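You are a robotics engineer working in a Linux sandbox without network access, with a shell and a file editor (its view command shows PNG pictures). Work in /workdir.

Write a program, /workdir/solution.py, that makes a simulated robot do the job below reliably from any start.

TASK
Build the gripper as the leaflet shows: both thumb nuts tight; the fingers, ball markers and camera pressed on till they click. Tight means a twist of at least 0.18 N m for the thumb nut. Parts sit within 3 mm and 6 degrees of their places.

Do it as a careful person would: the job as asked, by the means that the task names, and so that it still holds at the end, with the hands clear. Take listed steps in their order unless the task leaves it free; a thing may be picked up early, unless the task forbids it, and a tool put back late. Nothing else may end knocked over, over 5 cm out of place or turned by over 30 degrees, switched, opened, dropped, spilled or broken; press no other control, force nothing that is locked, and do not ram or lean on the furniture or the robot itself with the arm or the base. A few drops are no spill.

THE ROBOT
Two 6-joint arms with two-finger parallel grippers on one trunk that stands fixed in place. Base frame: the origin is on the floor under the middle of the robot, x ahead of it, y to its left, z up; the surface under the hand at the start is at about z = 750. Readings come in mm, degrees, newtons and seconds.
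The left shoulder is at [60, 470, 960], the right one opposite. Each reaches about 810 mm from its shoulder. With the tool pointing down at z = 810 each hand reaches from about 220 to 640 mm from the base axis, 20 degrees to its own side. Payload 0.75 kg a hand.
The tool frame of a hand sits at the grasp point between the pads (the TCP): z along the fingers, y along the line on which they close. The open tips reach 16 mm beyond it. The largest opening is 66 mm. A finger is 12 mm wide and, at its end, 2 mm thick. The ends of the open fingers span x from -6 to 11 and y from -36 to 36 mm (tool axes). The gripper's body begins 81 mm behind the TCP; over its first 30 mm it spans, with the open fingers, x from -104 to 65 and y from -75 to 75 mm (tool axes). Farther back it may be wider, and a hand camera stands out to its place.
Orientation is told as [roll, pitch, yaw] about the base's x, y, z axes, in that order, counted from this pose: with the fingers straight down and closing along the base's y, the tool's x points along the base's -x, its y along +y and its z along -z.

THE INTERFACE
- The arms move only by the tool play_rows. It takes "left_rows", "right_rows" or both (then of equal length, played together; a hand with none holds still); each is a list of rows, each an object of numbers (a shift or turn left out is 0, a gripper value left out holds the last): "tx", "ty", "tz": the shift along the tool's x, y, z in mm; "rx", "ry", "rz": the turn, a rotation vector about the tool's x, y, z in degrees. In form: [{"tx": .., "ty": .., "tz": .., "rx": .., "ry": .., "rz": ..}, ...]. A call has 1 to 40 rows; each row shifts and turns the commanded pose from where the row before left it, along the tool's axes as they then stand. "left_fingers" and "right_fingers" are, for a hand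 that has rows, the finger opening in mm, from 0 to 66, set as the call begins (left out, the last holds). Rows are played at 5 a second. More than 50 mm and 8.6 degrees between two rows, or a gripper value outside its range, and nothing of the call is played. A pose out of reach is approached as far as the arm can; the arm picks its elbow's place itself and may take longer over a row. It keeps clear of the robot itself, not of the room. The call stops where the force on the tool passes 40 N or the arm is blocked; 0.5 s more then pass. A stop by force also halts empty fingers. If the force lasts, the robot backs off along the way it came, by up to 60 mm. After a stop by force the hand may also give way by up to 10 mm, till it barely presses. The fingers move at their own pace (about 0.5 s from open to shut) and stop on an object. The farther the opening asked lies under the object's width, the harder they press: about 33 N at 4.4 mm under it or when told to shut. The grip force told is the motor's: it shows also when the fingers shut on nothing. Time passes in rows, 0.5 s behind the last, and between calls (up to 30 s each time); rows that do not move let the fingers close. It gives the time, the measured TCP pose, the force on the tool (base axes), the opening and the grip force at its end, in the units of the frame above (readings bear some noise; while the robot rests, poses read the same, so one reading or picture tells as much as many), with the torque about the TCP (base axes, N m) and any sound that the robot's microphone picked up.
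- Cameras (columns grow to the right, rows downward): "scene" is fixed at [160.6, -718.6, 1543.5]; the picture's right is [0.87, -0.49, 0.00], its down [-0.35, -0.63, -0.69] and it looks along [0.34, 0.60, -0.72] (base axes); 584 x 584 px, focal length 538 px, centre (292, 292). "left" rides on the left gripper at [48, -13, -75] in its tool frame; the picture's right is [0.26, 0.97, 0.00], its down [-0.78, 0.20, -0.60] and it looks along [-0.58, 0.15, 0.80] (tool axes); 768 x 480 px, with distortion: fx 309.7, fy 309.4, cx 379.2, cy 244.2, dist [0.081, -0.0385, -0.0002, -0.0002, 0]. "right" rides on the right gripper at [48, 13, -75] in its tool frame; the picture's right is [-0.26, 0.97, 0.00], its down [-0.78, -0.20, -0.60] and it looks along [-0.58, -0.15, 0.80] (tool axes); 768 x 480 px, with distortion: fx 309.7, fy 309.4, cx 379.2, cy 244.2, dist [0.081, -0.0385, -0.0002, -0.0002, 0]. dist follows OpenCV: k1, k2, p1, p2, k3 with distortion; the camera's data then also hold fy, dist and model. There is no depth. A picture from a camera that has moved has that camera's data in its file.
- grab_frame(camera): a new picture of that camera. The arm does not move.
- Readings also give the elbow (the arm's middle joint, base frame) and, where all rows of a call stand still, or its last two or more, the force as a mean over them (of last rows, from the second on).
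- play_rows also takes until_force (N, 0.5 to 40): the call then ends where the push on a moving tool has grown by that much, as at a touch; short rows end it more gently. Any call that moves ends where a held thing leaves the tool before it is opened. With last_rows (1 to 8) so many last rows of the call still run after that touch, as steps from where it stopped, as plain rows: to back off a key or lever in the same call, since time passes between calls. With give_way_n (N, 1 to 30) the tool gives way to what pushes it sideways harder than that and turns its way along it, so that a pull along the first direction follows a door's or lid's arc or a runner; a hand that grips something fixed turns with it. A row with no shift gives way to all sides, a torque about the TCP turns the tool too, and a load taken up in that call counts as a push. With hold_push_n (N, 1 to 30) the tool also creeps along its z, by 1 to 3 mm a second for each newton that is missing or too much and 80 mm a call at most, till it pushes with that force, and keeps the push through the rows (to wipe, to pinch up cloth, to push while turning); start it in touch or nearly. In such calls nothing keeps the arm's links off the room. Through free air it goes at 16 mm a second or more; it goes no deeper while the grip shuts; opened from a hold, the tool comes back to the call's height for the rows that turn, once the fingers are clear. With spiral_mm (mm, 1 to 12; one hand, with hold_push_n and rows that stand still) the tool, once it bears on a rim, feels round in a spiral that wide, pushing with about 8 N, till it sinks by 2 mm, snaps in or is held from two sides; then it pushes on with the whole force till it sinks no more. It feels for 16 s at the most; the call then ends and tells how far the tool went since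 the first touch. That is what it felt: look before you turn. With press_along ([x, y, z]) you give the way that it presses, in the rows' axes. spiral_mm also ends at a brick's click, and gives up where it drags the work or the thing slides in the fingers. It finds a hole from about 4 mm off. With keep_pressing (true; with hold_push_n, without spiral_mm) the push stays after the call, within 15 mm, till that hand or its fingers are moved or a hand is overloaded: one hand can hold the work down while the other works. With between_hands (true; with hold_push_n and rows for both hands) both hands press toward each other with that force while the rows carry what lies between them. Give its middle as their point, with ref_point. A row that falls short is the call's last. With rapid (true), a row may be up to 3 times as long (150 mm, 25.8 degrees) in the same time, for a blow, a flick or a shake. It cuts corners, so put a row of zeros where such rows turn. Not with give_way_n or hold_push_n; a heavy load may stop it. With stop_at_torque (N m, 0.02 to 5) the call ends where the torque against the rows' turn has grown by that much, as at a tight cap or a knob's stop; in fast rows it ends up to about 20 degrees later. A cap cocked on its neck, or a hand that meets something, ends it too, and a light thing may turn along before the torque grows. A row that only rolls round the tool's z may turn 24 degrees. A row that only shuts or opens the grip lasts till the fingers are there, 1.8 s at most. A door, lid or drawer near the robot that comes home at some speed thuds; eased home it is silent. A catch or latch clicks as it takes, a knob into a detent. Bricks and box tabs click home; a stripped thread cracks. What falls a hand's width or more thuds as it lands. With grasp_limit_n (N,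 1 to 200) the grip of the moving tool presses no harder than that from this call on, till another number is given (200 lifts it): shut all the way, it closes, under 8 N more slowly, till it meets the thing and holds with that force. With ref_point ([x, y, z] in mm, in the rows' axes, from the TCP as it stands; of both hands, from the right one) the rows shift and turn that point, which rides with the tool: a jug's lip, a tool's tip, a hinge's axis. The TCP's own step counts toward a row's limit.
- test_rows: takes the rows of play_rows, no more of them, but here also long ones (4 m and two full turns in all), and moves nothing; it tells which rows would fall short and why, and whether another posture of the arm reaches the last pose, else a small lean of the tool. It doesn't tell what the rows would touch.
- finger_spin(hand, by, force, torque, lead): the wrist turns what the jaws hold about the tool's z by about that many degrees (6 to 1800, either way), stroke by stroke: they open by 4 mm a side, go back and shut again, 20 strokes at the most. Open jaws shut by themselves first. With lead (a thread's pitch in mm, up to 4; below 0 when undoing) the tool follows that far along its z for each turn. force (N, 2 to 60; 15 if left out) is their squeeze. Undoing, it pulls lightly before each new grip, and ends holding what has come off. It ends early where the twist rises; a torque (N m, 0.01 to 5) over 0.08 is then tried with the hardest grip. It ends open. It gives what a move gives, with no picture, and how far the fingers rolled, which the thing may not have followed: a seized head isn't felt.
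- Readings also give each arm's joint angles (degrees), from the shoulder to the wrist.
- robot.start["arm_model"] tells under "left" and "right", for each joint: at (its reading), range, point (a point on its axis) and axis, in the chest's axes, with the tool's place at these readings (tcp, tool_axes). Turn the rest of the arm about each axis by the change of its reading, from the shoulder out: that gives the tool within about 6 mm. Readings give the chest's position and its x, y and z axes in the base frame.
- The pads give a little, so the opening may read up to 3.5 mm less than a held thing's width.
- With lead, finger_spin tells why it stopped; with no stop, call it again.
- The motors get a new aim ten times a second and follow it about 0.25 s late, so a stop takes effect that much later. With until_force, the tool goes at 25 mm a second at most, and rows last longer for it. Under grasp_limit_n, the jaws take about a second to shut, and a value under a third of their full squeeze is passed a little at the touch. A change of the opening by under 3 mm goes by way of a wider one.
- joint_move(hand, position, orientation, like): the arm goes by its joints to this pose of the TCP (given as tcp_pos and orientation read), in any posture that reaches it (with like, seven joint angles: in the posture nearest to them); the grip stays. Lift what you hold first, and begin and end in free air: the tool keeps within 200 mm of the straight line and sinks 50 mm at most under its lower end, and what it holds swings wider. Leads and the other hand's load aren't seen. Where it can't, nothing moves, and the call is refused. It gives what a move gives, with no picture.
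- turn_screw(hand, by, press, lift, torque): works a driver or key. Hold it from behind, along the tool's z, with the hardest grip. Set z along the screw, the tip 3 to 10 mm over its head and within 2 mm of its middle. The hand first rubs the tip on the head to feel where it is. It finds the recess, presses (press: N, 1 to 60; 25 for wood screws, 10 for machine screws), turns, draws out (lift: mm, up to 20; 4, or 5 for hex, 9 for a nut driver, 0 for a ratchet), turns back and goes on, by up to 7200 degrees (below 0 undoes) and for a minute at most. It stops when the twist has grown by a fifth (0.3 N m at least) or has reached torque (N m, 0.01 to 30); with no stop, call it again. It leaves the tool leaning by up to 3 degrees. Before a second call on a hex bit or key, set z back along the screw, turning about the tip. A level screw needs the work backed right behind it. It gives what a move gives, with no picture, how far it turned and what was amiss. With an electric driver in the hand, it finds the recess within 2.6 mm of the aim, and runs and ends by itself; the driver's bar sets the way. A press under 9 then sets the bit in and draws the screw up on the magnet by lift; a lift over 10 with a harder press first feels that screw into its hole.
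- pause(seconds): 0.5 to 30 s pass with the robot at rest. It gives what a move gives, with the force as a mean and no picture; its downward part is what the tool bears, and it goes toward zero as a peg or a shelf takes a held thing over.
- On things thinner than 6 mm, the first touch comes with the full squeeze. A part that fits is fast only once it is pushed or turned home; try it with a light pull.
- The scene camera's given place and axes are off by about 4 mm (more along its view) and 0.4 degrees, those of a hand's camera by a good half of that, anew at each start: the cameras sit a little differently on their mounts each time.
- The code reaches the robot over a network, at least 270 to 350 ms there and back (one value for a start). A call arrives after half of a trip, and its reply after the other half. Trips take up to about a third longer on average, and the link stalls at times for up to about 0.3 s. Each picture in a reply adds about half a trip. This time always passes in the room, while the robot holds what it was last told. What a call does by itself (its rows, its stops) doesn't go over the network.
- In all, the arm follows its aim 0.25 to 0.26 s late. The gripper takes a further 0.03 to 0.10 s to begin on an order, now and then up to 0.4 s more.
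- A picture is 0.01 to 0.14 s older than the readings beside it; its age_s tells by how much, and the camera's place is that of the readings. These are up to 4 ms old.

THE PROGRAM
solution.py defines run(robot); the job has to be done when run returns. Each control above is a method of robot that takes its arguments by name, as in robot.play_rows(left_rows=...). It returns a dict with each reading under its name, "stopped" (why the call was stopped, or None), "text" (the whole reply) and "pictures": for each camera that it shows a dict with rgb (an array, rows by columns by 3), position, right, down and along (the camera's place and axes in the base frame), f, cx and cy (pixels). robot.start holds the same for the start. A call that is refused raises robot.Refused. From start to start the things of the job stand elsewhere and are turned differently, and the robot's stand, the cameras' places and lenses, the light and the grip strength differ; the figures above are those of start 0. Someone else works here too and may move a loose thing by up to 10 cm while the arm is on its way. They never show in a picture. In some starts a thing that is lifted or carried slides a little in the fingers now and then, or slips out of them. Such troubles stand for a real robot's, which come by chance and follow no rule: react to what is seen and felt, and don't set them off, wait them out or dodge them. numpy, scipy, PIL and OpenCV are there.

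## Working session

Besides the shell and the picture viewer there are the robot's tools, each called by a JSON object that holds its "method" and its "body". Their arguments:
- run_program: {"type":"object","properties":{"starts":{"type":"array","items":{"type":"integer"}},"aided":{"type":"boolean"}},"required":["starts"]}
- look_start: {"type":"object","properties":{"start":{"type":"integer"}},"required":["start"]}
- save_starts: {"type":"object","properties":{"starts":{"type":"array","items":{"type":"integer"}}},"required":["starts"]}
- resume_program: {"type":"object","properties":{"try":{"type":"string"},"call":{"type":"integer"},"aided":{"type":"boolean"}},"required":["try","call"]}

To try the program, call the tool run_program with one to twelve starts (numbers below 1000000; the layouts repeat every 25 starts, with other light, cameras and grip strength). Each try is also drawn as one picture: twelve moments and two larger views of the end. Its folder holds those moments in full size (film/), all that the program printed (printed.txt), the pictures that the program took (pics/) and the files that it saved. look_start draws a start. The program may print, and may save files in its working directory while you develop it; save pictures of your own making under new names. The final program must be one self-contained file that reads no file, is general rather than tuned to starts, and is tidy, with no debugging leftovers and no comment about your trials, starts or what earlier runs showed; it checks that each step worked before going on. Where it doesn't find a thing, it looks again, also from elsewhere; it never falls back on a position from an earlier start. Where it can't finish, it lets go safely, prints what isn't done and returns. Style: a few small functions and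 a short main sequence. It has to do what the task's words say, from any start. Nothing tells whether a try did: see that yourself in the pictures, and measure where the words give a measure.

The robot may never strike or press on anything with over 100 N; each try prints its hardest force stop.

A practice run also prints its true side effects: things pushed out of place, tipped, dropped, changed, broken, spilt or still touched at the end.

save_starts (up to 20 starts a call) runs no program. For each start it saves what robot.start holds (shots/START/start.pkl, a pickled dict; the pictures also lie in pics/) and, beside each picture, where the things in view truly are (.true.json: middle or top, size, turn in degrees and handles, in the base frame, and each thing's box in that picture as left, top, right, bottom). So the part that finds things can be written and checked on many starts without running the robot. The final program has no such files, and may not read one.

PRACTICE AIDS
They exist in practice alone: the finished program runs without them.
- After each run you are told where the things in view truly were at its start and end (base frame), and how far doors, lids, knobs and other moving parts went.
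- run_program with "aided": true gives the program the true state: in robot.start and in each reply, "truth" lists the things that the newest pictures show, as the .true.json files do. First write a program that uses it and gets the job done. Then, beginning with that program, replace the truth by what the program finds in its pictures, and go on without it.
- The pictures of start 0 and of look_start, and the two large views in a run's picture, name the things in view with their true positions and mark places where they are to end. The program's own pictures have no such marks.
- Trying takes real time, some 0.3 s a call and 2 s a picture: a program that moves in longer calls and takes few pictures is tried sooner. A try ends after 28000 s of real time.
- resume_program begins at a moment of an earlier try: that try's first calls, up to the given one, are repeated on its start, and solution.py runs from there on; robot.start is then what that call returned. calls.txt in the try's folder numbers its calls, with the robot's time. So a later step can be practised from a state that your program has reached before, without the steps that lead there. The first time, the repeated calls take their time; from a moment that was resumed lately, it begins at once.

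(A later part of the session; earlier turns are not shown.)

{"method": "run_program", "body": {"starts": [100,101,102,107,111,112,115,117,119,120,122,123], "aided": true}}

```text
start 100: the program ran to its end; ended at 1976 s after 784 calls; force stops 0; side effects: none; picture: runs/025_start100/film.png
truly, at the start (base frame, mm): gripper base middle [430.0, 14.0, 789.0], turned 0.0 degrees; stepper motor middle [390.0, 377.0, 777.0], turned 71.0 degrees; driver board middle [457.0, 250.0, 769.0], turned -90.0 degrees; guide deck middle [611.0, 365.0, 773.0], turned -91.0 degrees; brass pinion middle [777.0, -351.0, 762.0], turned 60.0 degrees; slotted cover middle [531.0, 290.0, 769.0], turned -90.0 degrees; toothed rack middle [539.0, -247.0, 770.0], turned 132.0 degrees; toothed rack middle [520.0, -148.0, 770.0], turned 74.0 degrees; thumb nut middle [411.0, -509.0, 761.0], turned 99.0 degrees; thumb nut middle [507.0, -425.0, 761.0], turned 74.0 degrees; gripper finger middle [592.0, -151.0, 781.0], turned -113.0 degrees; gripper finger middle [544.0, -505.0, 785.0], turned 149.0 degrees; ball marker middle [777.0, -412.0, 775.0], turned -70.0 degrees; ball marker middle [688.0, -319.0, 775.0], turned 129.0 degrees; wrist camera middle [582.0, -398.0, 772.0], turned 155.0 degrees; motor tray middle [535.0, 290.0, 758.0], turned -90.0 degrees
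truly, at the end (base frame, mm): gripper base middle [280.0, -31.0, 789.0], turned 91.0 degrees; driver board middle [256.0, -32.0, 777.0], turned -88.0 degrees; guide deck middle [279.0, -32.0, 804.0], turned 91.0 degrees; brass pinion middle [279.0, -32.0, 814.0], turned -93.0 degrees; slotted cover middle [280.0, -31.0, 816.0], turned -89.0 degrees; toothed rack middle [295.0, -21.0, 823.0], turned 91.0 degrees; toothed rack middle [263.0, -39.0, 823.0], turned -88.0 degrees; thumb nut middle [282.0, -106.0, 827.0], turned -134.0 degrees; thumb nut middle [278.0, 44.0, 827.0], turned 168.0 degrees; gripper finger middle [277.0, -59.0, 859.0], turned -89.0 degrees; gripper finger middle [282.0, -2.0, 859.0], turned 92.0 degrees; ball marker middle [234.0, -82.0, 792.0], turned -82.0 degrees; ball marker middle [231.0, 18.0, 792.0], turned 101.0 degrees; wrist camera middle [326.0, -30.0, 798.0], turned 92.0 degrees; table scale tare button middle [444.0, 520.0, 769.0], slid to -0.0 (shut 0.0, open 2.0); table scale middle [530.0, 575.0, 759.0], turned -90.0 degrees
truly, parts that move: table scale tare button slides from 0 (shut) to 2 (open) mm: -0 at the start, -0 to -0 on the way, -0 at the end; test lamp switch turns from -7 (shut) to 7 (open) degrees: 7 at the start, 7 to 7 on the way, 7 at the end; mailer box lid turns from 0 (shut) to 125 (open) degrees: -0 at the start, -0 to -0 on the way, -0 at the end
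The rack: it is not where it was.
The cover: it lies otherwise than it seemed.
The finger: it is not where it was.
The gripper is built.

start 101: the program ran to its end; ended at 2239 s after 943 calls; force stops 0; side effects: none; picture: runs/025_start101/film.png
truly, at the start (base frame, mm): gripper base middle [516.0, 4.0, 789.0], turned -85.0 degrees; stepper motor middle [596.0, 234.0, 777.0], turned 11.0 degrees; driver board middle [428.0, 416.0, 769.0], turned -103.0 degrees; guide deck middle [410.0, 221.0, 758.0], turned -161.0 degrees; brass pinion middle [708.0, -270.0, 762.0], turned 105.0 degrees; slotted cover middle [509.0, 438.0, 769.0], turned -103.0 degrees; toothed rack middle [577.0, -288.0, 774.0], turned -113.0 degrees; toothed rack middle [723.0, -436.0, 770.0], turned 124.0 degrees; thumb nut middle [434.0, -403.0, 761.0], turned -83.0 degrees; thumb nut middle [393.0, -53.0, 757.0], turned -144.0 degrees; gripper finger middle [572.0, -499.0, 781.0], turned 157.0 degrees; gripper finger middle [513.0, -481.0, 781.0], turned -136.0 degrees; ball marker middle [549.0, -188.0, 775.0], turned -127.0 degrees; ball marker middle [393.0, -215.0, 775.0], turned -74.0 degrees; wrist camera middle [605.0, -410.0, 772.0], turned 130.0 degrees; finger tray middle [535.0, -330.0, 756.0], turned -90.0 degrees
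truly, at the end (base frame, mm): gripper base middle [303.0, -27.0, 789.0], turned -83.0 degrees; stepper motor middle [302.0, -27.0, 789.0], turned -83.0 degrees; guide deck middle [303.0, -28.0, 804.0], turned -83.0 degrees; brass pinion middle [302.0, -27.0, 814.0], turned 172.0 degrees; slotted cover middle [303.0, -27.0, 816.0], turned 97.0 degrees; toothed rack middle [287.0, -35.0, 823.0], turned -83.0 degrees; toothed rack middle [319.0, -31.0, 822.0], turned 97.0 degrees; thumb nut middle [294.0, 47.0, 827.0], turned 22.0 degrees; thumb nut middle [312.0, -102.0, 827.0], turned 161.0 degrees; gripper finger middle [578.0, -498.0, 781.0], turned 157.0 degrees; gripper finger middle [302.0, -53.0, 859.0], turned -83.0 degrees; ball marker middle [549.0, -188.0, 775.0], turned -127.0 degrees; ball marker middle [393.0, -215.0, 775.0], turned -74.0 degrees; wrist camera middle [606.0, -411.0, 772.0], turned 131.0 degrees; table scale tare button middle [444.0, 620.0, 769.0], slid to -0.0 (shut 0.0, open 2.0); motor tray middle [512.0, 438.0, 758.0], turned -103.0 degrees
truly, parts that move: table scale tare button slides from 0 (shut) to 2 (open) mm: -0 at the start, -0 to -0 on the way, -0 at the end; test lamp switch turns from -7 (shut) to 7 (open) degrees: 7 at the start, 7 to 7 on the way, 7 at the end
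The finger: it does not go in.
The finger: it does not go in.
The finger: it does not go in.
failed at 10
Not done: finger, ball marker, ball marker, camera.

start 102: the program ran to its end; ended at 1723 s after 695 calls; force stops 2, the hardest at 40 N; side effects: none; picture: runs/025_start102/film.png
truly, at the start (base frame, mm): gripper base middle [465.0, -11.0, 789.0], turned 139.0 degrees; stepper motor middle [480.0, 549.0, 777.0], turned 115.0 degrees; driver board middle [457.0, 350.0, 769.0], turned -90.0 degrees; guide deck middle [629.0, 342.0, 774.0], turned 77.0 degrees; brass pinion middle [494.0, -173.0, 762.0], turned -86.0 degrees; slotted cover middle [531.0, 390.0, 769.0], turned -90.0 degrees; toothed rack middle [690.0, -228.0, 756.0], turned 105.0 degrees; toothed rack middle [583.0, -492.0, 770.0], turned 76.0 degrees; thumb nut middle [439.0, -377.0, 761.0], turned -19.0 degrees; thumb nut middle [445.0, -478.0, 757.0], turned -151.0 degrees; gripper finger middle [783.0, -290.0, 781.0], turned -118.0 degrees; gripper finger middle [418.0, -202.0, 781.0], turned 160.0 degrees; ball marker middle [529.0, -306.0, 779.0], turned 21.0 degrees; ball marker middle [537.0, -344.0, 779.0], turned -122.0 degrees; wrist camera middle [545.0, -176.0, 768.0], turned 98.0 degrees; finger tray middle [535.0, -330.0, 756.0], turned -90.0 degrees
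truly, at the end (base frame, mm): gripper base middle [297.0, -40.0, 789.0], turned 90.0 degrees; stepper motor middle [297.0, -40.0, 789.0], turned -90.0 degrees; guide deck middle [297.0, -41.0, 804.0], turned 90.0 degrees; brass pinion middle [297.0, -40.0, 814.0], turned -59.0 degrees; slotted cover middle [298.0, -41.0, 816.0], turned 90.0 degrees; toothed rack middle [300.0, -239.0, 756.0], turned -45.0 degrees; toothed rack middle [280.0, -49.0, 822.0], turned -90.0 degrees; thumb nut middle [297.0, -115.0, 827.0], turned 173.0 degrees; thumb nut middle [298.0, 35.0, 827.0], turned 21.0 degrees; gripper finger middle [783.0, -290.0, 781.0], turned -118.0 degrees; gripper finger middle [420.0, -201.0, 781.0], turned 160.0 degrees; ball marker middle [533.0, -304.0, 779.0], turned 22.0 degrees; ball marker middle [540.0, -343.0, 779.0], turned -122.0 degrees; wrist camera middle [343.0, -40.0, 798.0], turned -90.0 degrees
truly, parts that move: test lamp switch turns from -7 (shut) to 7 (open) degrees: 7 at the start, 7 to 7 on the way, 7 at the end; table scale tare button slides from 0 (shut) to 2 (open) mm: -0 at the start, -0 to -0 on the way, -0 at the end; tracker power switch turns from -7 (shut) to 7 (open) degrees: -7 at the start, -7 to -7 on the way, -7 at the end; mailer box lid turns from 0 (shut) to 125 (open) degrees: -0 at the start, -0 to -0 on the way, -0 at the end
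The pinion: it is not where it was.
The rack: it is not where it was.
The rack: the grasp missed.
The rack: it is not where it was.
The rack: it lies otherwise than it seemed.
skipped 5
The finger: EXCEPTION.
The finger: EXCEPTION.
The finger: EXCEPTION.
The finger: EXCEPTION.
The finger: EXCEPTION.
The finger: EXCEPTION.
The finger: EXCEPTION.
skipped 9
The finger: EXCEPTION.
The finger: EXCEPTION.
The finger: EXCEPTION.
The finger: EXCEPTION.
The finger: EXCEPTION.
The finger: EXCEPTION.
The finger: EXCEPTION.
skipped 10
The ball marker: it lies otherwise than it seemed.
The ball marker: it lies otherwise than it seemed.
The ball marker: it lies otherwise than it seemed.
The ball marker: it lies otherwise than it seemed.
The ball marker: it lies otherwise than it seemed.
The ball marker: it lies otherwise than it seemed.
The ball marker: it lies otherwise than it seemed.
skipped 11
The ball marker: it lies otherwise than it seemed.
The ball marker: it lies otherwise than it seemed.
The ball marker: it lies otherwise than it seemed.
The ball marker: it lies otherwise than it seemed.
The ball marker: it lies otherwise than it seemed.
The ball marker: it lies otherwise than it seemed.
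The ball marker: it is not where it was.
skipped 12
Not done: rack, finger, finger, ball marker, ball marker.

start 107: the program ran to its end; ended at 1778 s after 698 calls; force stops 0; side effects: none; picture: runs/025_start107/film.png
truly, at the start (base frame, mm): gripper base middle [508.0, 177.0, 789.0], turned 178.0 degrees; stepper motor middle [550.0, 591.0, 777.0], turned -161.0 degrees; driver board middle [451.0, 416.0, 769.0], turned -88.0 degrees; guide deck middle [383.0, 443.0, 765.0], turned 93.0 degrees; brass pinion middle [596.0, -63.0, 762.0], turned 104.0 degrees; slotted cover middle [523.0, 459.0, 769.0], turned -88.0 degrees; toothed rack middle [533.0, -137.0, 770.0], turned 90.0 degrees; toothed rack middle [598.0, -308.0, 774.0], turned -10.0 degrees; thumb nut middle [399.0, 57.0, 757.0], turned 176.0 degrees; thumb nut middle [549.0, -58.0, 757.0], turned -174.0 degrees; gripper finger middle [477.0, -237.0, 785.0], turned -40.0 degrees; gripper finger middle [582.0, -427.0, 781.0], turned 137.0 degrees; ball marker middle [556.0, -352.0, 779.0], turned 65.0 degrees; ball marker middle [406.0, -36.0, 775.0], turned -83.0 degrees; wrist camera middle [684.0, -267.0, 768.0], turned 148.0 degrees; finger tray middle [535.0, -280.0, 756.0], turned -90.0 degrees
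truly, at the end (base frame, mm): gripper base middle [288.0, -30.0, 789.0], turned -90.0 degrees; driver board middle [311.0, -29.0, 777.0], turned 90.0 degrees; guide deck middle [288.0, -29.0, 804.0], turned 90.0 degrees; brass pinion middle [597.0, -61.0, 762.0], turned 102.0 degrees; slotted cover middle [288.0, -29.0, 816.0], turned 91.0 degrees; toothed rack middle [272.0, -37.0, 823.0], turned -90.0 degrees; toothed rack middle [303.0, -21.0, 823.0], turned 90.0 degrees; thumb nut middle [288.0, 45.0, 827.0], turned -119.0 degrees; thumb nut middle [289.0, -105.0, 827.0], turned 7.0 degrees; gripper finger middle [285.0, -56.0, 859.0], turned -88.0 degrees; gripper finger middle [290.0, -1.0, 859.0], turned 91.0 degrees; ball marker middle [336.0, -79.0, 792.0], turned -128.0 degrees; ball marker middle [335.0, 21.0, 792.0], turned 158.0 degrees; wrist camera middle [242.0, -30.0, 798.0], turned 91.0 degrees; motor tray middle [527.0, 460.0, 758.0], turned -88.0 degrees
truly, parts that move: table scale tare button slides from 0 (shut) to 2 (open) mm: -0 at the start, -0 to -0 on the way, -0 at the end; test lamp switch turns from -7 (shut) to 7 (open) degrees: 7 at the start, 7 to 7 on the way, 7 at the end; tracker power switch turns from -7 (shut) to 7 (open) degrees: -7 at the start, -7 to -7 on the way, -7 at the end
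The pinion: the grasp missed.
The pinion: the grasp missed.
The pinion: it lies otherwise than it seemed.
The pinion: it lies otherwise than it seemed.
The pinion: it lies otherwise than it seemed.
The pinion: it lies otherwise than it seemed.
The pinion: it lies otherwise than it seemed.
skipped 3
The finger: it does not lie in the jaws as it should.
The finger: it lies otherwise than it seemed.
Not done: pinion.

start 111: the program ran to its end; ended at 2210 s after 889 calls; force stops 0; side effects: none; picture: runs/025_start111/film.png
truly, at the start (base frame, mm): gripper base middle [406.0, -62.0, 789.0], turned -162.0 degrees; stepper motor middle [627.0, 157.0, 777.0], turned 57.0 degrees; driver board middle [430.0, 399.0, 769.0], turned -89.0 degrees; guide deck middle [603.0, 424.0, 774.0], turned -99.0 degrees; brass pinion middle [612.0, 29.0, 762.0], turned -100.0 degrees; slotted cover middle [503.0, 441.0, 769.0], turned -89.0 degrees; toothed rack middle [719.0, -423.0, 770.0], turned 5.0 degrees; toothed rack middle [746.0, -261.0, 770.0], turned 73.0 degrees; thumb nut middle [573.0, -143.0, 757.0], turned 64.0 degrees; thumb nut middle [431.0, -190.0, 757.0], turned 143.0 degrees; gripper finger middle [283.0, -393.0, 781.0], turned 24.0 degrees; gripper finger middle [485.0, -308.0, 785.0], turned 159.0 degrees; ball marker middle [590.0, -84.0, 775.0], turned 109.0 degrees; ball marker middle [640.0, -377.0, 779.0], turned 113.0 degrees; wrist camera middle [527.0, -524.0, 768.0], turned 11.0 degrees; finger tray middle [535.0, -330.0, 756.0], turned -90.0 degrees
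truly, at the end (base frame, mm): gripper base middle [296.0, -47.0, 789.0], turned -91.0 degrees; guide deck middle [295.0, -48.0, 804.0], turned -91.0 degrees; brass pinion middle [295.0, -47.0, 814.0], turned -108.0 degrees; slotted cover middle [295.0, -47.0, 816.0], turned 89.0 degrees; toothed rack middle [311.0, -41.0, 823.0], turned 89.0 degrees; toothed rack middle [279.0, -55.0, 823.0], turned -91.0 degrees; thumb nut middle [297.0, 28.0, 827.0], turned -106.0 degrees; thumb nut middle [294.0, -122.0, 827.0], turned -156.0 degrees; gripper finger middle [291.0, -75.0, 859.0], turned -90.0 degrees; gripper finger middle [298.0, -21.0, 859.0], turned 89.0 degrees; ball marker middle [590.0, -84.0, 775.0], turned 109.0 degrees; ball marker middle [640.0, -377.0, 779.0], turned 113.0 degrees; wrist camera middle [527.0, -524.0, 768.0], turned 11.0 degrees; table scale tare button middle [444.0, 620.0, 769.0], slid to -0.0 (shut 0.0, open 2.0); motor tray middle [507.0, 441.0, 758.0], turned -89.0 degrees; table scale middle [530.0, 675.0, 759.0], turned -90.0 degrees
truly, parts that move: table scale tare button slides from 0 (shut) to 2 (open) mm: -0 at the start, -0 to -0 on the way, -0 at the end; test lamp switch turns from -7 (shut) to 7 (open) degrees: 7 at the start, 7 to 7 on the way, 7 at the end
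The thumb nut: it does not get tight.
The finger: it does not go in.
The finger: it does not go in.
failed at 11
Not done: ball marker, ball marker, camera.

start 112: the program ran to its end; ended at 2214 s after 843 calls; force stops 1, the hardest at 40 N; side effects: none; picture: runs/025_start112/film.png
truly, at the start (base frame, mm): gripper base middle [535.0, 38.0, 789.0], turned -86.0 degrees; stepper motor middle [431.0, 426.0, 781.0], turned -7.0 degrees; driver board middle [436.0, 347.0, 769.0], turned -103.0 degrees; guide deck middle [597.0, 350.0, 774.0], turned -103.0 degrees; brass pinion middle [496.0, -240.0, 762.0], turned -127.0 degrees; slotted cover middle [517.0, 369.0, 769.0], turned -103.0 degrees; toothed rack middle [511.0, -397.0, 774.0], turned 21.0 degrees; toothed rack middle [603.0, -194.0, 770.0], turned 13.0 degrees; thumb nut middle [572.0, -355.0, 761.0], turned 39.0 degrees; thumb nut middle [462.0, -469.0, 761.0], turned -145.0 degrees; gripper finger middle [677.0, -289.0, 781.0], turned 7.0 degrees; gripper finger middle [401.0, -181.0, 781.0], turned 37.0 degrees; ball marker middle [404.0, -1.0, 775.0], turned 137.0 degrees; ball marker middle [586.0, -561.0, 775.0], turned -46.0 degrees; wrist camera middle [487.0, -309.0, 772.0], turned -148.0 degrees; finger tray middle [535.0, -380.0, 756.0], turned -90.0 degrees
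truly, at the end (base frame, mm): gripper base middle [310.0, 6.0, 797.0], turned -105.0 degrees; driver board middle [308.0, 6.0, 820.0], turned 75.0 degrees; guide deck middle [297.0, 10.0, 790.0], turned 75.0 degrees; slotted cover middle [287.0, 13.0, 784.0], turned 75.0 degrees; toothed rack middle [275.0, 23.0, 799.0], turned 75.0 degrees; thumb nut middle [296.0, 87.0, 780.0], turned 121.0 degrees; thumb nut middle [258.0, -58.0, 780.0], turned -174.0 degrees; gripper finger middle [244.0, -5.0, 763.0], turned -105.0 degrees; gripper finger middle [250.0, 51.0, 777.0], turned 75.0 degrees; ball marker middle [404.0, -1.0, 775.0], turned 137.0 degrees; ball marker middle [275.0, -37.0, 838.0], turned 39.0 degrees; wrist camera middle [486.0, -320.0, 772.0], turned -148.0 degrees; table scale tare button middle [444.0, 570.0, 769.0], slid to -0.0 (shut 0.0, open 2.0); table scale middle [530.0, 625.0, 759.0], turned -90.0 degrees
truly, parts that move: table scale tare button slides from 0 (shut) to 2 (open) mm: -0 at the start, -0 to -0 on the way, -0 at the end; test lamp switch turns from -7 (shut) to 7 (open) degrees: 7 at the start, 7 to 7 on the way, 7 at the end
The motor: it lies otherwise than it seemed.
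The thumb nut: it slipped out of the jaws.
The thumb nut: it lies otherwise than it seemed.
The finger: it does not go in.
The finger: the grasp missed.
The finger: it lies otherwise than it seemed.
The ball marker: it is not where it was.
The ball marker: the grasp missed.
The ball marker: it is not where it was.
The ball marker: it is not where it was.
The ball marker: it lies otherwise than it seemed.
The ball marker: it slipped out of the jaws.
failed at 12
Not done: ball marker, camera.

start 115: the program ran to its end; ended at 2211 s after 870 calls; force stops 0; side effects: grip marker0 is still touched; picture: runs/025_start115/film.png
truly, at the start (base frame, mm): gripper base middle [455.0, -100.0, 789.0], turned -164.0 degrees; stepper motor middle [507.0, 399.0, 781.0], turned -60.0 degrees; driver board middle [500.0, 342.0, 769.0], turned -90.0 degrees; guide deck middle [726.0, 446.0, 769.0], turned -168.0 degrees; brass pinion middle [455.0, -541.0, 762.0], turned -63.0 degrees; slotted cover middle [574.0, 383.0, 769.0], turned -90.0 degrees; toothed rack middle [478.0, -420.0, 774.0], turned 84.0 degrees; toothed rack middle [792.0, -444.0, 770.0], turned 127.0 degrees; thumb nut middle [608.0, -135.0, 757.0], turned -102.0 degrees; thumb nut middle [655.0, -204.0, 757.0], turned -171.0 degrees; gripper finger middle [763.0, -242.0, 781.0], turned -106.0 degrees; gripper finger middle [540.0, -550.0, 781.0], turned 70.0 degrees; ball marker middle [602.0, -288.0, 779.0], turned 76.0 degrees; ball marker middle [619.0, -560.0, 775.0], turned 28.0 degrees; wrist camera middle [597.0, -222.0, 768.0], turned 128.0 degrees; finger tray middle [573.0, -370.0, 756.0], turned -91.0 degrees
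truly, at the end (base frame, mm): gripper base middle [289.0, -44.0, 789.0], turned -92.0 degrees; stepper motor middle [289.0, -44.0, 789.0], turned 87.0 degrees; guide deck middle [289.0, -43.0, 804.0], turned 88.0 degrees; brass pinion middle [289.0, -44.0, 814.0], turned -39.0 degrees; slotted cover middle [290.0, -44.0, 816.0], turned -92.0 degrees; toothed rack middle [273.0, -49.0, 823.0], turned -91.0 degrees; toothed rack middle [306.0, -37.0, 823.0], turned 88.0 degrees; thumb nut middle [286.0, -119.0, 827.0], turned 98.0 degrees; thumb nut middle [292.0, 31.0, 827.0], turned 16.0 degrees; gripper finger middle [294.0, -17.0, 859.0], turned 88.0 degrees; gripper finger middle [286.0, -69.0, 859.0], turned -91.0 degrees; ball marker middle [244.0, -552.0, 1075.0], turned -113.0 degrees; ball marker middle [334.0, -96.0, 792.0], turned -158.0 degrees; wrist camera middle [597.0, -222.0, 768.0], turned 128.0 degrees; table scale tare button middle [494.0, 570.0, 769.0], slid to -0.0 (shut 0.0, open 2.0)
truly, parts that move: table scale tare button slides from 0 (shut) to 2 (open) mm: -0 at the start, -0 to -0 on the way, -0 at the end; test lamp switch turns from -7 (shut) to 7 (open) degrees: 7 at the start, 7 to 7 on the way, 7 at the end
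The rack: it is not where it was.
The rack: it does not go in.
The ball marker: it lies otherwise than it seemed.
failed at 12
Not done: ball marker, camera.

start 117: the program ran to its end; ended at 1664 s after 665 calls; force stops 0; side effects: none; picture: runs/025_start117/film.png
truly, at the start (base frame, mm): gripper base middle [512.0, -66.0, 789.0], turned 0.0 degrees; stepper motor middle [507.0, 165.0, 777.0], turned 75.0 degrees; driver board middle [507.0, 250.0, 769.0], turned -90.0 degrees; guide deck middle [470.0, 436.0, 758.0], turned 176.0 degrees; brass pinion middle [593.0, -239.0, 762.0], turned 26.0 degrees; slotted cover middle [581.0, 290.0, 769.0], turned -90.0 degrees; toothed rack middle [500.0, -284.0, 770.0], turned 173.0 degrees; toothed rack middle [773.0, -445.0, 770.0], turned -3.0 degrees; thumb nut middle [647.0, -417.0, 761.0], turned -175.0 degrees; thumb nut middle [444.0, -538.0, 757.0], turned -73.0 degrees; gripper finger middle [600.0, -469.0, 785.0], turned -136.0 degrees; gripper finger middle [501.0, -584.0, 781.0], turned -71.0 degrees; ball marker middle [505.0, -206.0, 775.0], turned -5.0 degrees; ball marker middle [465.0, -158.0, 775.0], turned 51.0 degrees; wrist camera middle [572.0, -625.0, 768.0], turned 37.0 degrees; finger tray middle [585.0, -430.0, 756.0], turned -90.0 degrees
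truly, at the end (base frame, mm): gripper base middle [302.0, -52.0, 789.0], turned 88.0 degrees; stepper motor middle [302.0, -51.0, 789.0], turned -92.0 degrees; guide deck middle [302.0, -52.0, 804.0], turned 88.0 degrees; brass pinion middle [302.0, -51.0, 814.0], turned -1.0 degrees; slotted cover middle [302.0, -51.0, 816.0], turned -92.0 degrees; toothed rack middle [285.0, -59.0, 823.0], turned -92.0 degrees; toothed rack middle [318.0, -45.0, 823.0], turned 89.0 degrees; thumb nut middle [304.0, 23.0, 827.0], turned -132.0 degrees; thumb nut middle [299.0, -127.0, 827.0], turned 66.0 degrees; gripper finger middle [305.0, -25.0, 859.0], turned 88.0 degrees; gripper finger middle [297.0, -79.0, 859.0], turned -92.0 degrees; ball marker middle [256.0, 0.0, 792.0], turned -38.0 degrees; ball marker middle [253.0, -100.0, 792.0], turned 8.0 degrees; wrist camera middle [348.0, -53.0, 798.0], turned -91.0 degrees; table scale tare button middle [494.0, 520.0, 769.0], slid to -0.0 (shut 0.0, open 2.0)
truly, parts that move: table scale tare button slides from 0 (shut) to 2 (open) mm: -0 at the start, -0 to -0 on the way, -0 at the end; test lamp switch turns from -7 (shut) to 7 (open) degrees: 7 at the start, 7 to 7 on the way, 7 at the end
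The pinion: it slipped out of the jaws.
The pinion: it slipped out of the jaws.
The cover: it slipped out of the jaws.
The gripper is built.

start 119: the program ran to its end; ended at 1555 s after 637 calls; force stops 0; side effects: none; picture: runs/025_start119/film.png
truly, at the start (base frame, mm): gripper base middle [499.0, 123.0, 789.0], turned -20.0 degrees; stepper motor middle [541.0, 569.0, 777.0], turned -3.0 degrees; driver board middle [491.0, 377.0, 769.0], turned -91.0 degrees; guide deck middle [648.0, 413.0, 774.0], turned -91.0 degrees; brass pinion middle [498.0, -219.0, 766.0], turned -25.0 degrees; slotted cover middle [566.0, 415.0, 769.0], turned -91.0 degrees; toothed rack middle [538.0, -36.0, 770.0], turned -75.0 degrees; toothed rack middle [648.0, -299.0, 774.0], turned -72.0 degrees; thumb nut middle [559.0, -356.0, 761.0], turned 19.0 degrees; thumb nut middle [617.0, -445.0, 757.0], turned -150.0 degrees; gripper finger middle [482.0, -306.0, 785.0], turned 21.0 degrees; gripper finger middle [468.0, -442.0, 781.0], turned -22.0 degrees; ball marker middle [599.0, -339.0, 779.0], turned 13.0 degrees; ball marker middle [500.0, -106.0, 775.0], turned 77.0 degrees; wrist camera middle [522.0, -432.0, 768.0], turned 23.0 degrees; finger tray middle [585.0, -280.0, 756.0], turned -90.0 degrees
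truly, at the end (base frame, mm): gripper base middle [275.0, -36.0, 789.0], turned 90.0 degrees; stepper motor middle [275.0, -35.0, 789.0], turned 90.0 degrees; driver board middle [251.0, -36.0, 777.0], turned -89.0 degrees; guide deck middle [275.0, -35.0, 804.0], turned 90.0 degrees; brass pinion middle [274.0, -35.0, 814.0], turned -15.0 degrees; slotted cover middle [275.0, -36.0, 816.0], turned 90.0 degrees; toothed rack middle [290.0, -27.0, 823.0], turned 91.0 degrees; toothed rack middle [259.0, -42.0, 823.0], turned -90.0 degrees; thumb nut middle [275.0, -111.0, 827.0], turned 100.0 degrees; thumb nut middle [274.0, 39.0, 827.0], turned -39.0 degrees; gripper finger middle [277.0, -7.0, 859.0], turned 91.0 degrees; gripper finger middle [272.0, -61.0, 859.0], turned -88.0 degrees; ball marker middle [227.0, 14.0, 792.0], turned -2.0 degrees; ball marker middle [228.0, -86.0, 792.0], turned 33.0 degrees; wrist camera middle [321.0, -35.0, 798.0], turned 91.0 degrees
truly, parts that move: table scale tare button slides from 0 (shut) to 2 (open) mm: -0 at the start, -0 to -0 on the way, -0 at the end; test lamp switch turns from -7 (shut) to 7 (open) degrees: 7 at the start, 7 to 7 on the way, 7 at the end; tracker power switch turns from -7 (shut) to 7 (open) degrees: -7 at the start, -7 to -7 on the way, -7 at the end
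The gripper is built.

start 120: the program ran to its end; ended at 1515 s after 631 calls; force stops 0; side effects: none; picture: runs/025_start120/film.png
truly, at the start (base frame, mm): gripper base middle [451.0, 37.0, 789.0], turned -59.0 degrees; stepper motor middle [440.0, 268.0, 777.0], turned -67.0 degrees; driver board middle [450.0, 431.0, 769.0], turned -78.0 degrees; guide deck middle [594.0, 503.0, 774.0], turned -78.0 degrees; brass pinion middle [503.0, -426.0, 762.0], turned -19.0 degrees; slotted cover middle [514.0, 486.0, 769.0], turned -78.0 degrees; toothed rack middle [438.0, -461.0, 770.0], turned 122.0 degrees; toothed rack middle [453.0, -120.0, 770.0], turned 7.0 degrees; thumb nut middle [697.0, -202.0, 757.0], turned 67.0 degrees; thumb nut middle [604.0, -135.0, 757.0], turned 47.0 degrees; gripper finger middle [733.0, -319.0, 781.0], turned -161.0 degrees; gripper finger middle [517.0, -248.0, 785.0], turned 72.0 degrees; ball marker middle [395.0, -123.0, 775.0], turned 93.0 degrees; ball marker middle [748.0, -214.0, 775.0], turned -40.0 degrees; wrist camera middle [393.0, -262.0, 768.0], turned -111.0 degrees; finger tray middle [535.0, -280.0, 756.0], turned -90.0 degrees
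truly, at the end (base frame, mm): gripper base middle [268.0, -31.0, 789.0], turned -91.0 degrees; stepper motor middle [267.0, -31.0, 789.0], turned 179.0 degrees; guide deck middle [267.0, -31.0, 804.0], turned -91.0 degrees; brass pinion middle [267.0, -31.0, 814.0], turned -77.0 degrees; slotted cover middle [267.0, -31.0, 816.0], turned 89.0 degrees; toothed rack middle [283.0, -23.0, 823.0], turned 89.0 degrees; toothed rack middle [251.0, -39.0, 823.0], turned -90.0 degrees; thumb nut middle [267.0, -106.0, 827.0], turned -106.0 degrees; gripper finger middle [264.0, -59.0, 859.0], turned -90.0 degrees; gripper finger middle [270.0, -3.0, 859.0], turned 89.0 degrees; ball marker middle [314.0, -81.0, 792.0], turned -131.0 degrees; ball marker middle [315.0, 19.0, 792.0], turned -172.0 degrees; wrist camera middle [222.0, -30.0, 798.0], turned 89.0 degrees; motor tray middle [516.0, 486.0, 758.0], turned -78.0 degrees
truly, parts that move: table scale tare button slides from 0 (shut) to 2 (open) mm: -0 at the start, -0 to -0 on the way, -0 at the end; test lamp switch turns from -7 (shut) to 7 (open) degrees: 7 at the start, 7 to 7 on the way, 7 at the end; tracker power switch turns from -7 (shut) to 7 (open) degrees: -7 at the start, -7 to -7 on the way, -7 at the end
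The gripper is built.

start 122: the program ran to its end; ended at 1679 s after 648 calls; force stops 0; side effects: none; picture: runs/025_start122/film.png
truly, at the start (base frame, mm): gripper base middle [416.0, 69.0, 789.0], turned -160.0 degrees; stepper motor middle [607.0, 157.0, 777.0], turned -41.0 degrees; driver board middle [451.0, 284.0, 769.0], turned -78.0 degrees; guide deck middle [595.0, 356.0, 774.0], turned -78.0 degrees; brass pinion middle [525.0, -610.0, 762.0], turned 82.0 degrees; slotted cover middle [515.0, 339.0, 769.0], turned -78.0 degrees; toothed rack middle [512.0, -275.0, 770.0], turned 157.0 degrees; toothed rack middle [592.0, -301.0, 770.0], turned -22.0 degrees; thumb nut middle [535.0, -212.0, 757.0], turned 48.0 degrees; thumb nut middle [603.0, -105.0, 757.0], turned 98.0 degrees; gripper finger middle [724.0, -293.0, 781.0], turned -82.0 degrees; gripper finger middle [642.0, -393.0, 785.0], turned -172.0 degrees; ball marker middle [695.0, -439.0, 775.0], turned 152.0 degrees; ball marker middle [558.0, -422.0, 779.0], turned 151.0 degrees; wrist camera middle [415.0, -218.0, 768.0], turned -70.0 degrees; motor tray middle [519.0, 340.0, 758.0], turned -78.0 degrees
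truly, at the end (base frame, mm): gripper base middle [287.0, -25.0, 789.0], turned -87.0 degrees; stepper motor middle [287.0, -25.0, 789.0], turned -87.0 degrees; guide deck middle [287.0, -26.0, 804.0], turned 93.0 degrees; brass pinion middle [287.0, -25.0, 814.0], turned -101.0 degrees; slotted cover middle [287.0, -25.0, 816.0], turned 93.0 degrees; toothed rack middle [302.0, -18.0, 823.0], turned 92.0 degrees; toothed rack middle [272.0, -34.0, 823.0], turned -86.0 degrees; thumb nut middle [283.0, 50.0, 827.0], turned -176.0 degrees; thumb nut middle [291.0, -100.0, 827.0], turned -20.0 degrees; gripper finger middle [289.0, 1.0, 859.0], turned 92.0 degrees; gripper finger middle [286.0, -53.0, 859.0], turned -85.0 degrees; ball marker middle [337.0, -73.0, 792.0], turned -26.0 degrees; ball marker middle [609.0, -433.0, 762.0], turned 76.0 degrees; wrist camera middle [241.0, -27.0, 798.0], turned -87.0 degrees; table scale tare button middle [444.0, 520.0, 769.0], slid to -0.0 (shut 0.0, open 2.0); table scale middle [530.0, 575.0, 759.0], turned -90.0 degrees
truly, parts that move: table scale tare button slides from 0 (shut) to 2 (open) mm: -0 at the start, -0 to -0 on the way, -0 at the end; test lamp switch turns from -7 (shut) to 7 (open) degrees: 7 at the start, 7 to 7 on the way, 7 at the end
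The thumb nut: it is not where it was.
The thumb nut: it slipped out of the jaws.
The thumb nut: it lies otherwise than it seemed.
The thumb nut: it lies otherwise than it seemed.
The finger: it lies otherwise than it seemed.
The ball marker: it lies otherwise than it seemed.
The ball marker: there is no way to take it.
The ball marker: there is no way to take it.
The ball marker: there is no way to take it.
The ball marker: there is no way to take it.
The ball marker: there is no way to take it.
The ball marker: there is no way to take it.
The ball marker: there is no way to take it.
skipped 12
Not done: ball marker.

start 123: the program ran to its end; ended at 1882 s after 727 calls; force stops 0; side effects: none; picture: runs/025_start123/film.png
truly, at the start (base frame, mm): gripper base middle [412.0, 133.0, 789.0], turned -27.0 degrees; stepper motor middle [385.0, 361.0, 777.0], turned -46.0 degrees; driver board middle [453.0, 399.0, 769.0], turned -90.0 degrees; guide deck middle [608.0, 441.0, 774.0], turned -90.0 degrees; brass pinion middle [518.0, -518.0, 762.0], turned -27.0 degrees; slotted cover middle [526.0, 440.0, 769.0], turned -90.0 degrees; toothed rack middle [603.0, -172.0, 770.0], turned 65.0 degrees; toothed rack middle [615.0, 20.0, 770.0], turned -71.0 degrees; thumb nut middle [398.0, -432.0, 757.0], turned 44.0 degrees; thumb nut middle [472.0, -126.0, 757.0], turned -24.0 degrees; gripper finger middle [570.0, -373.0, 785.0], turned 69.0 degrees; gripper finger middle [682.0, -393.0, 781.0], turned 140.0 degrees; ball marker middle [423.0, -527.0, 775.0], turned -12.0 degrees; ball marker middle [567.0, -99.0, 775.0], turned 32.0 degrees; wrist camera middle [539.0, -318.0, 772.0], turned -8.0 degrees; motor tray middle [531.0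, 440.0, 758.0], turned -90.0 degrees
truly, at the end (base frame, mm): gripper base middle [297.0, -31.0, 789.0], turned -88.0 degrees; guide deck middle [297.0, -32.0, 804.0], turned -88.0 degrees; brass pinion middle [297.0, -32.0, 814.0], turned 36.0 degrees; slotted cover middle [297.0, -31.0, 816.0], turned 92.0 degrees; toothed rack middle [281.0, -38.0, 823.0], turned -88.0 degrees; thumb nut middle [295.0, 44.0, 827.0], turned 140.0 degrees; thumb nut middle [300.0, -106.0, 827.0], turned 53.0 degrees; gripper finger middle [295.0, -57.0, 859.0], turned -87.0 degrees; gripper finger middle [299.0, -4.0, 859.0], turned 91.0 degrees; ball marker middle [346.0, -80.0, 792.0], turned -55.0 degrees; ball marker middle [318.0, -252.0, 775.0], turned 137.0 degrees; wrist camera middle [251.0, -33.0, 798.0], turned -88.0 degrees; table scale tare button middle [444.0, 620.0, 769.0], slid to -0.0 (shut 0.0, open 2.0); table scale middle [530.0, 675.0, 759.0], turned -90.0 degrees; motor tray middle [530.0, 440.0, 758.0], turned -90.0 degrees
truly, parts that move: table scale tare button slides from 0 (shut) to 2 (open) mm: -0 at the start, -0 to -0 on the way, -0 at the end; test lamp switch turns from -7 (shut) to 7 (open) degrees: 7 at the start, 7 to 7 on the way, 7 at the end; tracker power switch turns from -7 (shut) to 7 (open) degrees: -7 at the start, -7 to -7 on the way, -7 at the end
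The pinion: there is no way to take it.
The finger: it is not where it was.
The ball marker: it is not where it was.
The ball marker: it is not where it was.
The ball marker: it is not where it was.
The ball marker: it is not where it was.
The ball marker: it is not where it was.
The ball marker: it is not where it was.
skipped 12
Not done: ball marker.
```

```bash
cd /workdir; cat dev/lg.sh; for s in 100 101 102 107 111 112 115 117 119 120 122 123; do echo -n "$s: "; grep -h "=====\|END" runs/025_start$s/log.txt | sed 's/^[0-9]*|//; s/ wall.*//; s/ ===== /:/; s/ [a-z ]*$//' | tr '\n' ' '; grep END runs/025_start$s/log.txt | sed 's/.*wall/wall/'; done
```

```text
#!/bin/bash
# lg.sh RUN [from-pattern] [exclude]
f=/workdir/runs/$1/log.txt
sed -n "/${2:-.}/,\$p" $f | grep -v " loose \|sweep \|SAVED\|None stops so far\|${3:-zzzz}" | sed 's/np.float64//g; s/  */ /g; s/\[ /[/g; s/ \]/]/g' | cut -c1-${W:-200}
100: 297:0 360:1 406:2 481:3 580:4 637:5 1162:6 1232:7 1379:8 1532:9 1584:10 1694:11 1805:12 1902:13 1976 END rss 324 cpu 158 wall 2610
101: 282:0 340:1 395:2 464:3 530:4 600:5 670:6 742:7 892:8 1047:9 1099:10 2239 END rss 240 cpu 122 wall 3407
102: 317:0 391:1 452:2 511:3 572:4 725:5 1160:6 1227:7 1387:8 1539:9 1539:10 1539:11 1603:12 1663:13 1723 END rss 313 cpu 173 wall 2220
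107: 312:0 370:1 515:2 577:3 729:4 788:5 846:6 933:7 1078:8 1274:9 1428:10 1607:11 1658:12 1714:13 1778 END rss 258 cpu 124 wall 2306
111: 340:0 423:1 506:2 571:3 666:4 773:5 868:6 993:7 1164:8 1406:9 2109:10 2190:11 2210 END rss 248 cpu 124 wall 3259
112: 322:0 378:1 437:2 501:3 565:4 613:5 682:6 762:7 1021:8 1182:9 1468:10 1680:11 1735:12 2214 END rss 289 cpu 276 wall 3347
115: 340:0 410:1 464:2 524:3 587:4 706:5 1381:6 1445:7 1637:8 1840:9 1938:10 2056:11 2136:12 2211 END rss 330 cpu 184 wall 2890
117: 339:0 410:1 475:2 534:3 781:4 844:5 945:6 1054:7 1211:8 1364:9 1432:10 1486:11 1530:12 1584:13 1664 END rss 247 cpu 111 wall 2190
119: 350:0 409:1 476:2 558:3 619:4 670:5 733:6 806:7 959:8 1121:9 1244:10 1320:11 1382:12 1438:13 1554 END rss 257 cpu 93 wall 2186
120: 309:0 356:1 410:2 462:3 528:4 581:5 642:6 717:7 898:8 1084:9 1195:10 1304:11 1354:12 1458:13 1515 END rss 238 cpu 94 wall 2087
122: 344:0 404:1 463:2 521:3 597:4 650:5 710:6 785:7 1038:8 1295:9 1370:10 1471:11 1538:12 1621:13 1679 END rss 270 cpu 187 wall 2200
123: 366:0 412:1 468:2 543:3 708:4 791:5 910:6 988:7 1160:8 1306:9 1549:10 1626:11 1696:12 1799:13 1882 END rss 290 cpu 144 wall 2499
```

```bash
cd /workdir; W=170 dev/lg.sh 025_start107 "===== 3" "creep\| base " | sed '/===== 4/q' | head -70
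```

```text
228|577 ===== 3 pinion wall 790
231|592 refit pinion [(0.7)] [-4.7 0.57 -0.39 -0.06 0.16 0.21] True off 6
231|592 plans [((7.8), 3, 'right', -30, 14, 34, [595.0, -57.0, 763.0], np.True_)]
233|596 refit pinion [(0.7), (0.69)] [1.94 0.06 -0.7 -0.05 0.18 -0.2] True off 6
237|604 refit pinion [(0.72)] [-0.62 0.31 0.42 -0.09 0.28 -0.23] True off 6
239|608 at grasp [0.62 0.28 0.13 -0.15 0.13 0.29] gap 20.0 14
241|612 TROUBLE pinion the grasp missed
241|612 plans [((8.4), 3, 'right', 30, 14, 34, [596.0, -57.0, 762.0], np.True_)]
243|621 refit pinion [(0.62), (0.62)] [-0.79 1.92 1.44 -0.34 -0.07 0.86] True off 7
247|629 refit pinion [(0.57), (0.57)] [0.6 -0.53 0.62 -0.01 -0.1 0.26] True off 7
249|633 at grasp [-0.91 -0.13 2.09 -0.02 -0.09 0.2] gap 20.0 14
251|637 TROUBLE pinion the grasp missed
251|637 plans [((8.5), 3, 'right', 30, 14, 34, [596.0, -56.0, 764.0], np.True_)]
255|657 refit pinion [(0.61), (0.71)] [-44.56 0.39 20.9 -175.96 1.41 1.25] False off 46
255|657 TROUBLE pinion it lies otherwise than it seemed
257|666 refit pinion [(0.11), (0.67)] [45.45 1.42 22.52 176.51 0.2 -1.82] True off 5
257|666 plans [((8.4), 3, 'right', 30, 14, 34, [597.0, -56.0, 762.0], np.True_)]
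259|674 refit pinion [(0.6), (0.72)] [-44.65 0.14 23.81 -176.29 -0.22 2.74] False off 46
259|674 TROUBLE pinion it lies otherwise than it seemed
261|683 refit pinion [(0.09), (0.66)] [45.37 1.64 22.32 176.33 0.03 -2.7] True off 5
261|683 plans [((8.4), 3, 'right', 30, 14, 34, [597.0, -56.0, 762.0], np.True_)]
263|691 refit pinion [(0.61), (0.71)] [-44.82 -0.22 22.83 -175.78 -0.05 3.58] False off 46
263|691 TROUBLE pinion it lies otherwise than it seemed
265|700 refit pinion [(0.28), (0.66)] [45.72 0.88 20.78 175.78 0.08 -3.61] True off 6
267|706 refit pinion [(0.7), (0.7)] [0.35 -0.44 0.93 -0.1 0.08 -0.03] True off 6
267|706 plans [((8.5), 3, 'right', 30, 14, 34, [597.0, -56.0, 763.0], np.True_)]
269|710 refit pinion [(0.59), (0.72)] [-45.06 0.17 22.38 -176.32 -0.12 2.22] False off 46
269|710 TROUBLE pinion it lies otherwise than it seemed
271|718 refit pinion [(0.24), (0.66)] [45.67 1.44 22.06 176.41 0.24 -2.37] True off 6
273|724 refit pinion [(0.7)] [-0.13 -0.52 0.76 -0.13 0.05 -0.1] True off 5
273|724 plans [((8.5), 3, 'right', 30, 14, 34, [597.0, -56.0, 763.0], np.True_)]
275|729 refit pinion [(0.61), (0.71)] [-45.25 -0.1 21.83 -175.85 -0.39 2.48] False off 46
275|729 TROUBLE pinion it lies otherwise than it seemed
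275|729 SKIPPED 3
275|729 ===== 4 rack wall 949
```

```bash
cd /workdir; cat dev/k3.py | head -30; N=380 python dev/k3.py 025_start107:231 025_start107:233 025_start107:237 025_start107:243 025_start107:255 025_start107:257 025_start107:259 025_start107:267
```

```text
# k3.py RUN:call ... : raw zoom and overlay side by side
exec(open('/workdir/dev/env.py').read())
L=[];N=int(os.environ.get('N',380))
for a in sys.argv[1:]:
    r,c,*t=a.split(':');fs=sorted(glob.glob(glob.glob(f'runs/{r}*')[0]+f'/k/{int(c):04d}_*{"".join(t)}.pkl'));sh,d=kept(fs[0]);it=d['items']
    px=outline(sh,*it[-1])[1];c=(px.min(0)+px.max(0))/2;h=np.ptp(px,axis=0).max()/2+18;k=N/(2*h);M=np.array([[k,0,N/2-k*c[0]],[0,k,N/2-k*c[1]]])
    im=cv2.warpAffine(show(sh,.7),M,(N,N),flags=cv2.INTER_CUBIC)
    for j,(s,p) in enumerate(it):
        for u in outline(sh,s,p,[(a,b) for a,b in it if b is not p])[1]@M[:,:2].T+M[:,2]:cv2.circle(im,tuple(np.round(u*16).astype(int)),16,(0,255,0) if j<len(it)-1 else (0,0,255),-1,cv2.LINE_AA,4)
    L.append(im)
cv2.imwrite('tmp/a.png',grid(L,min(1520//N,len(L))))
```

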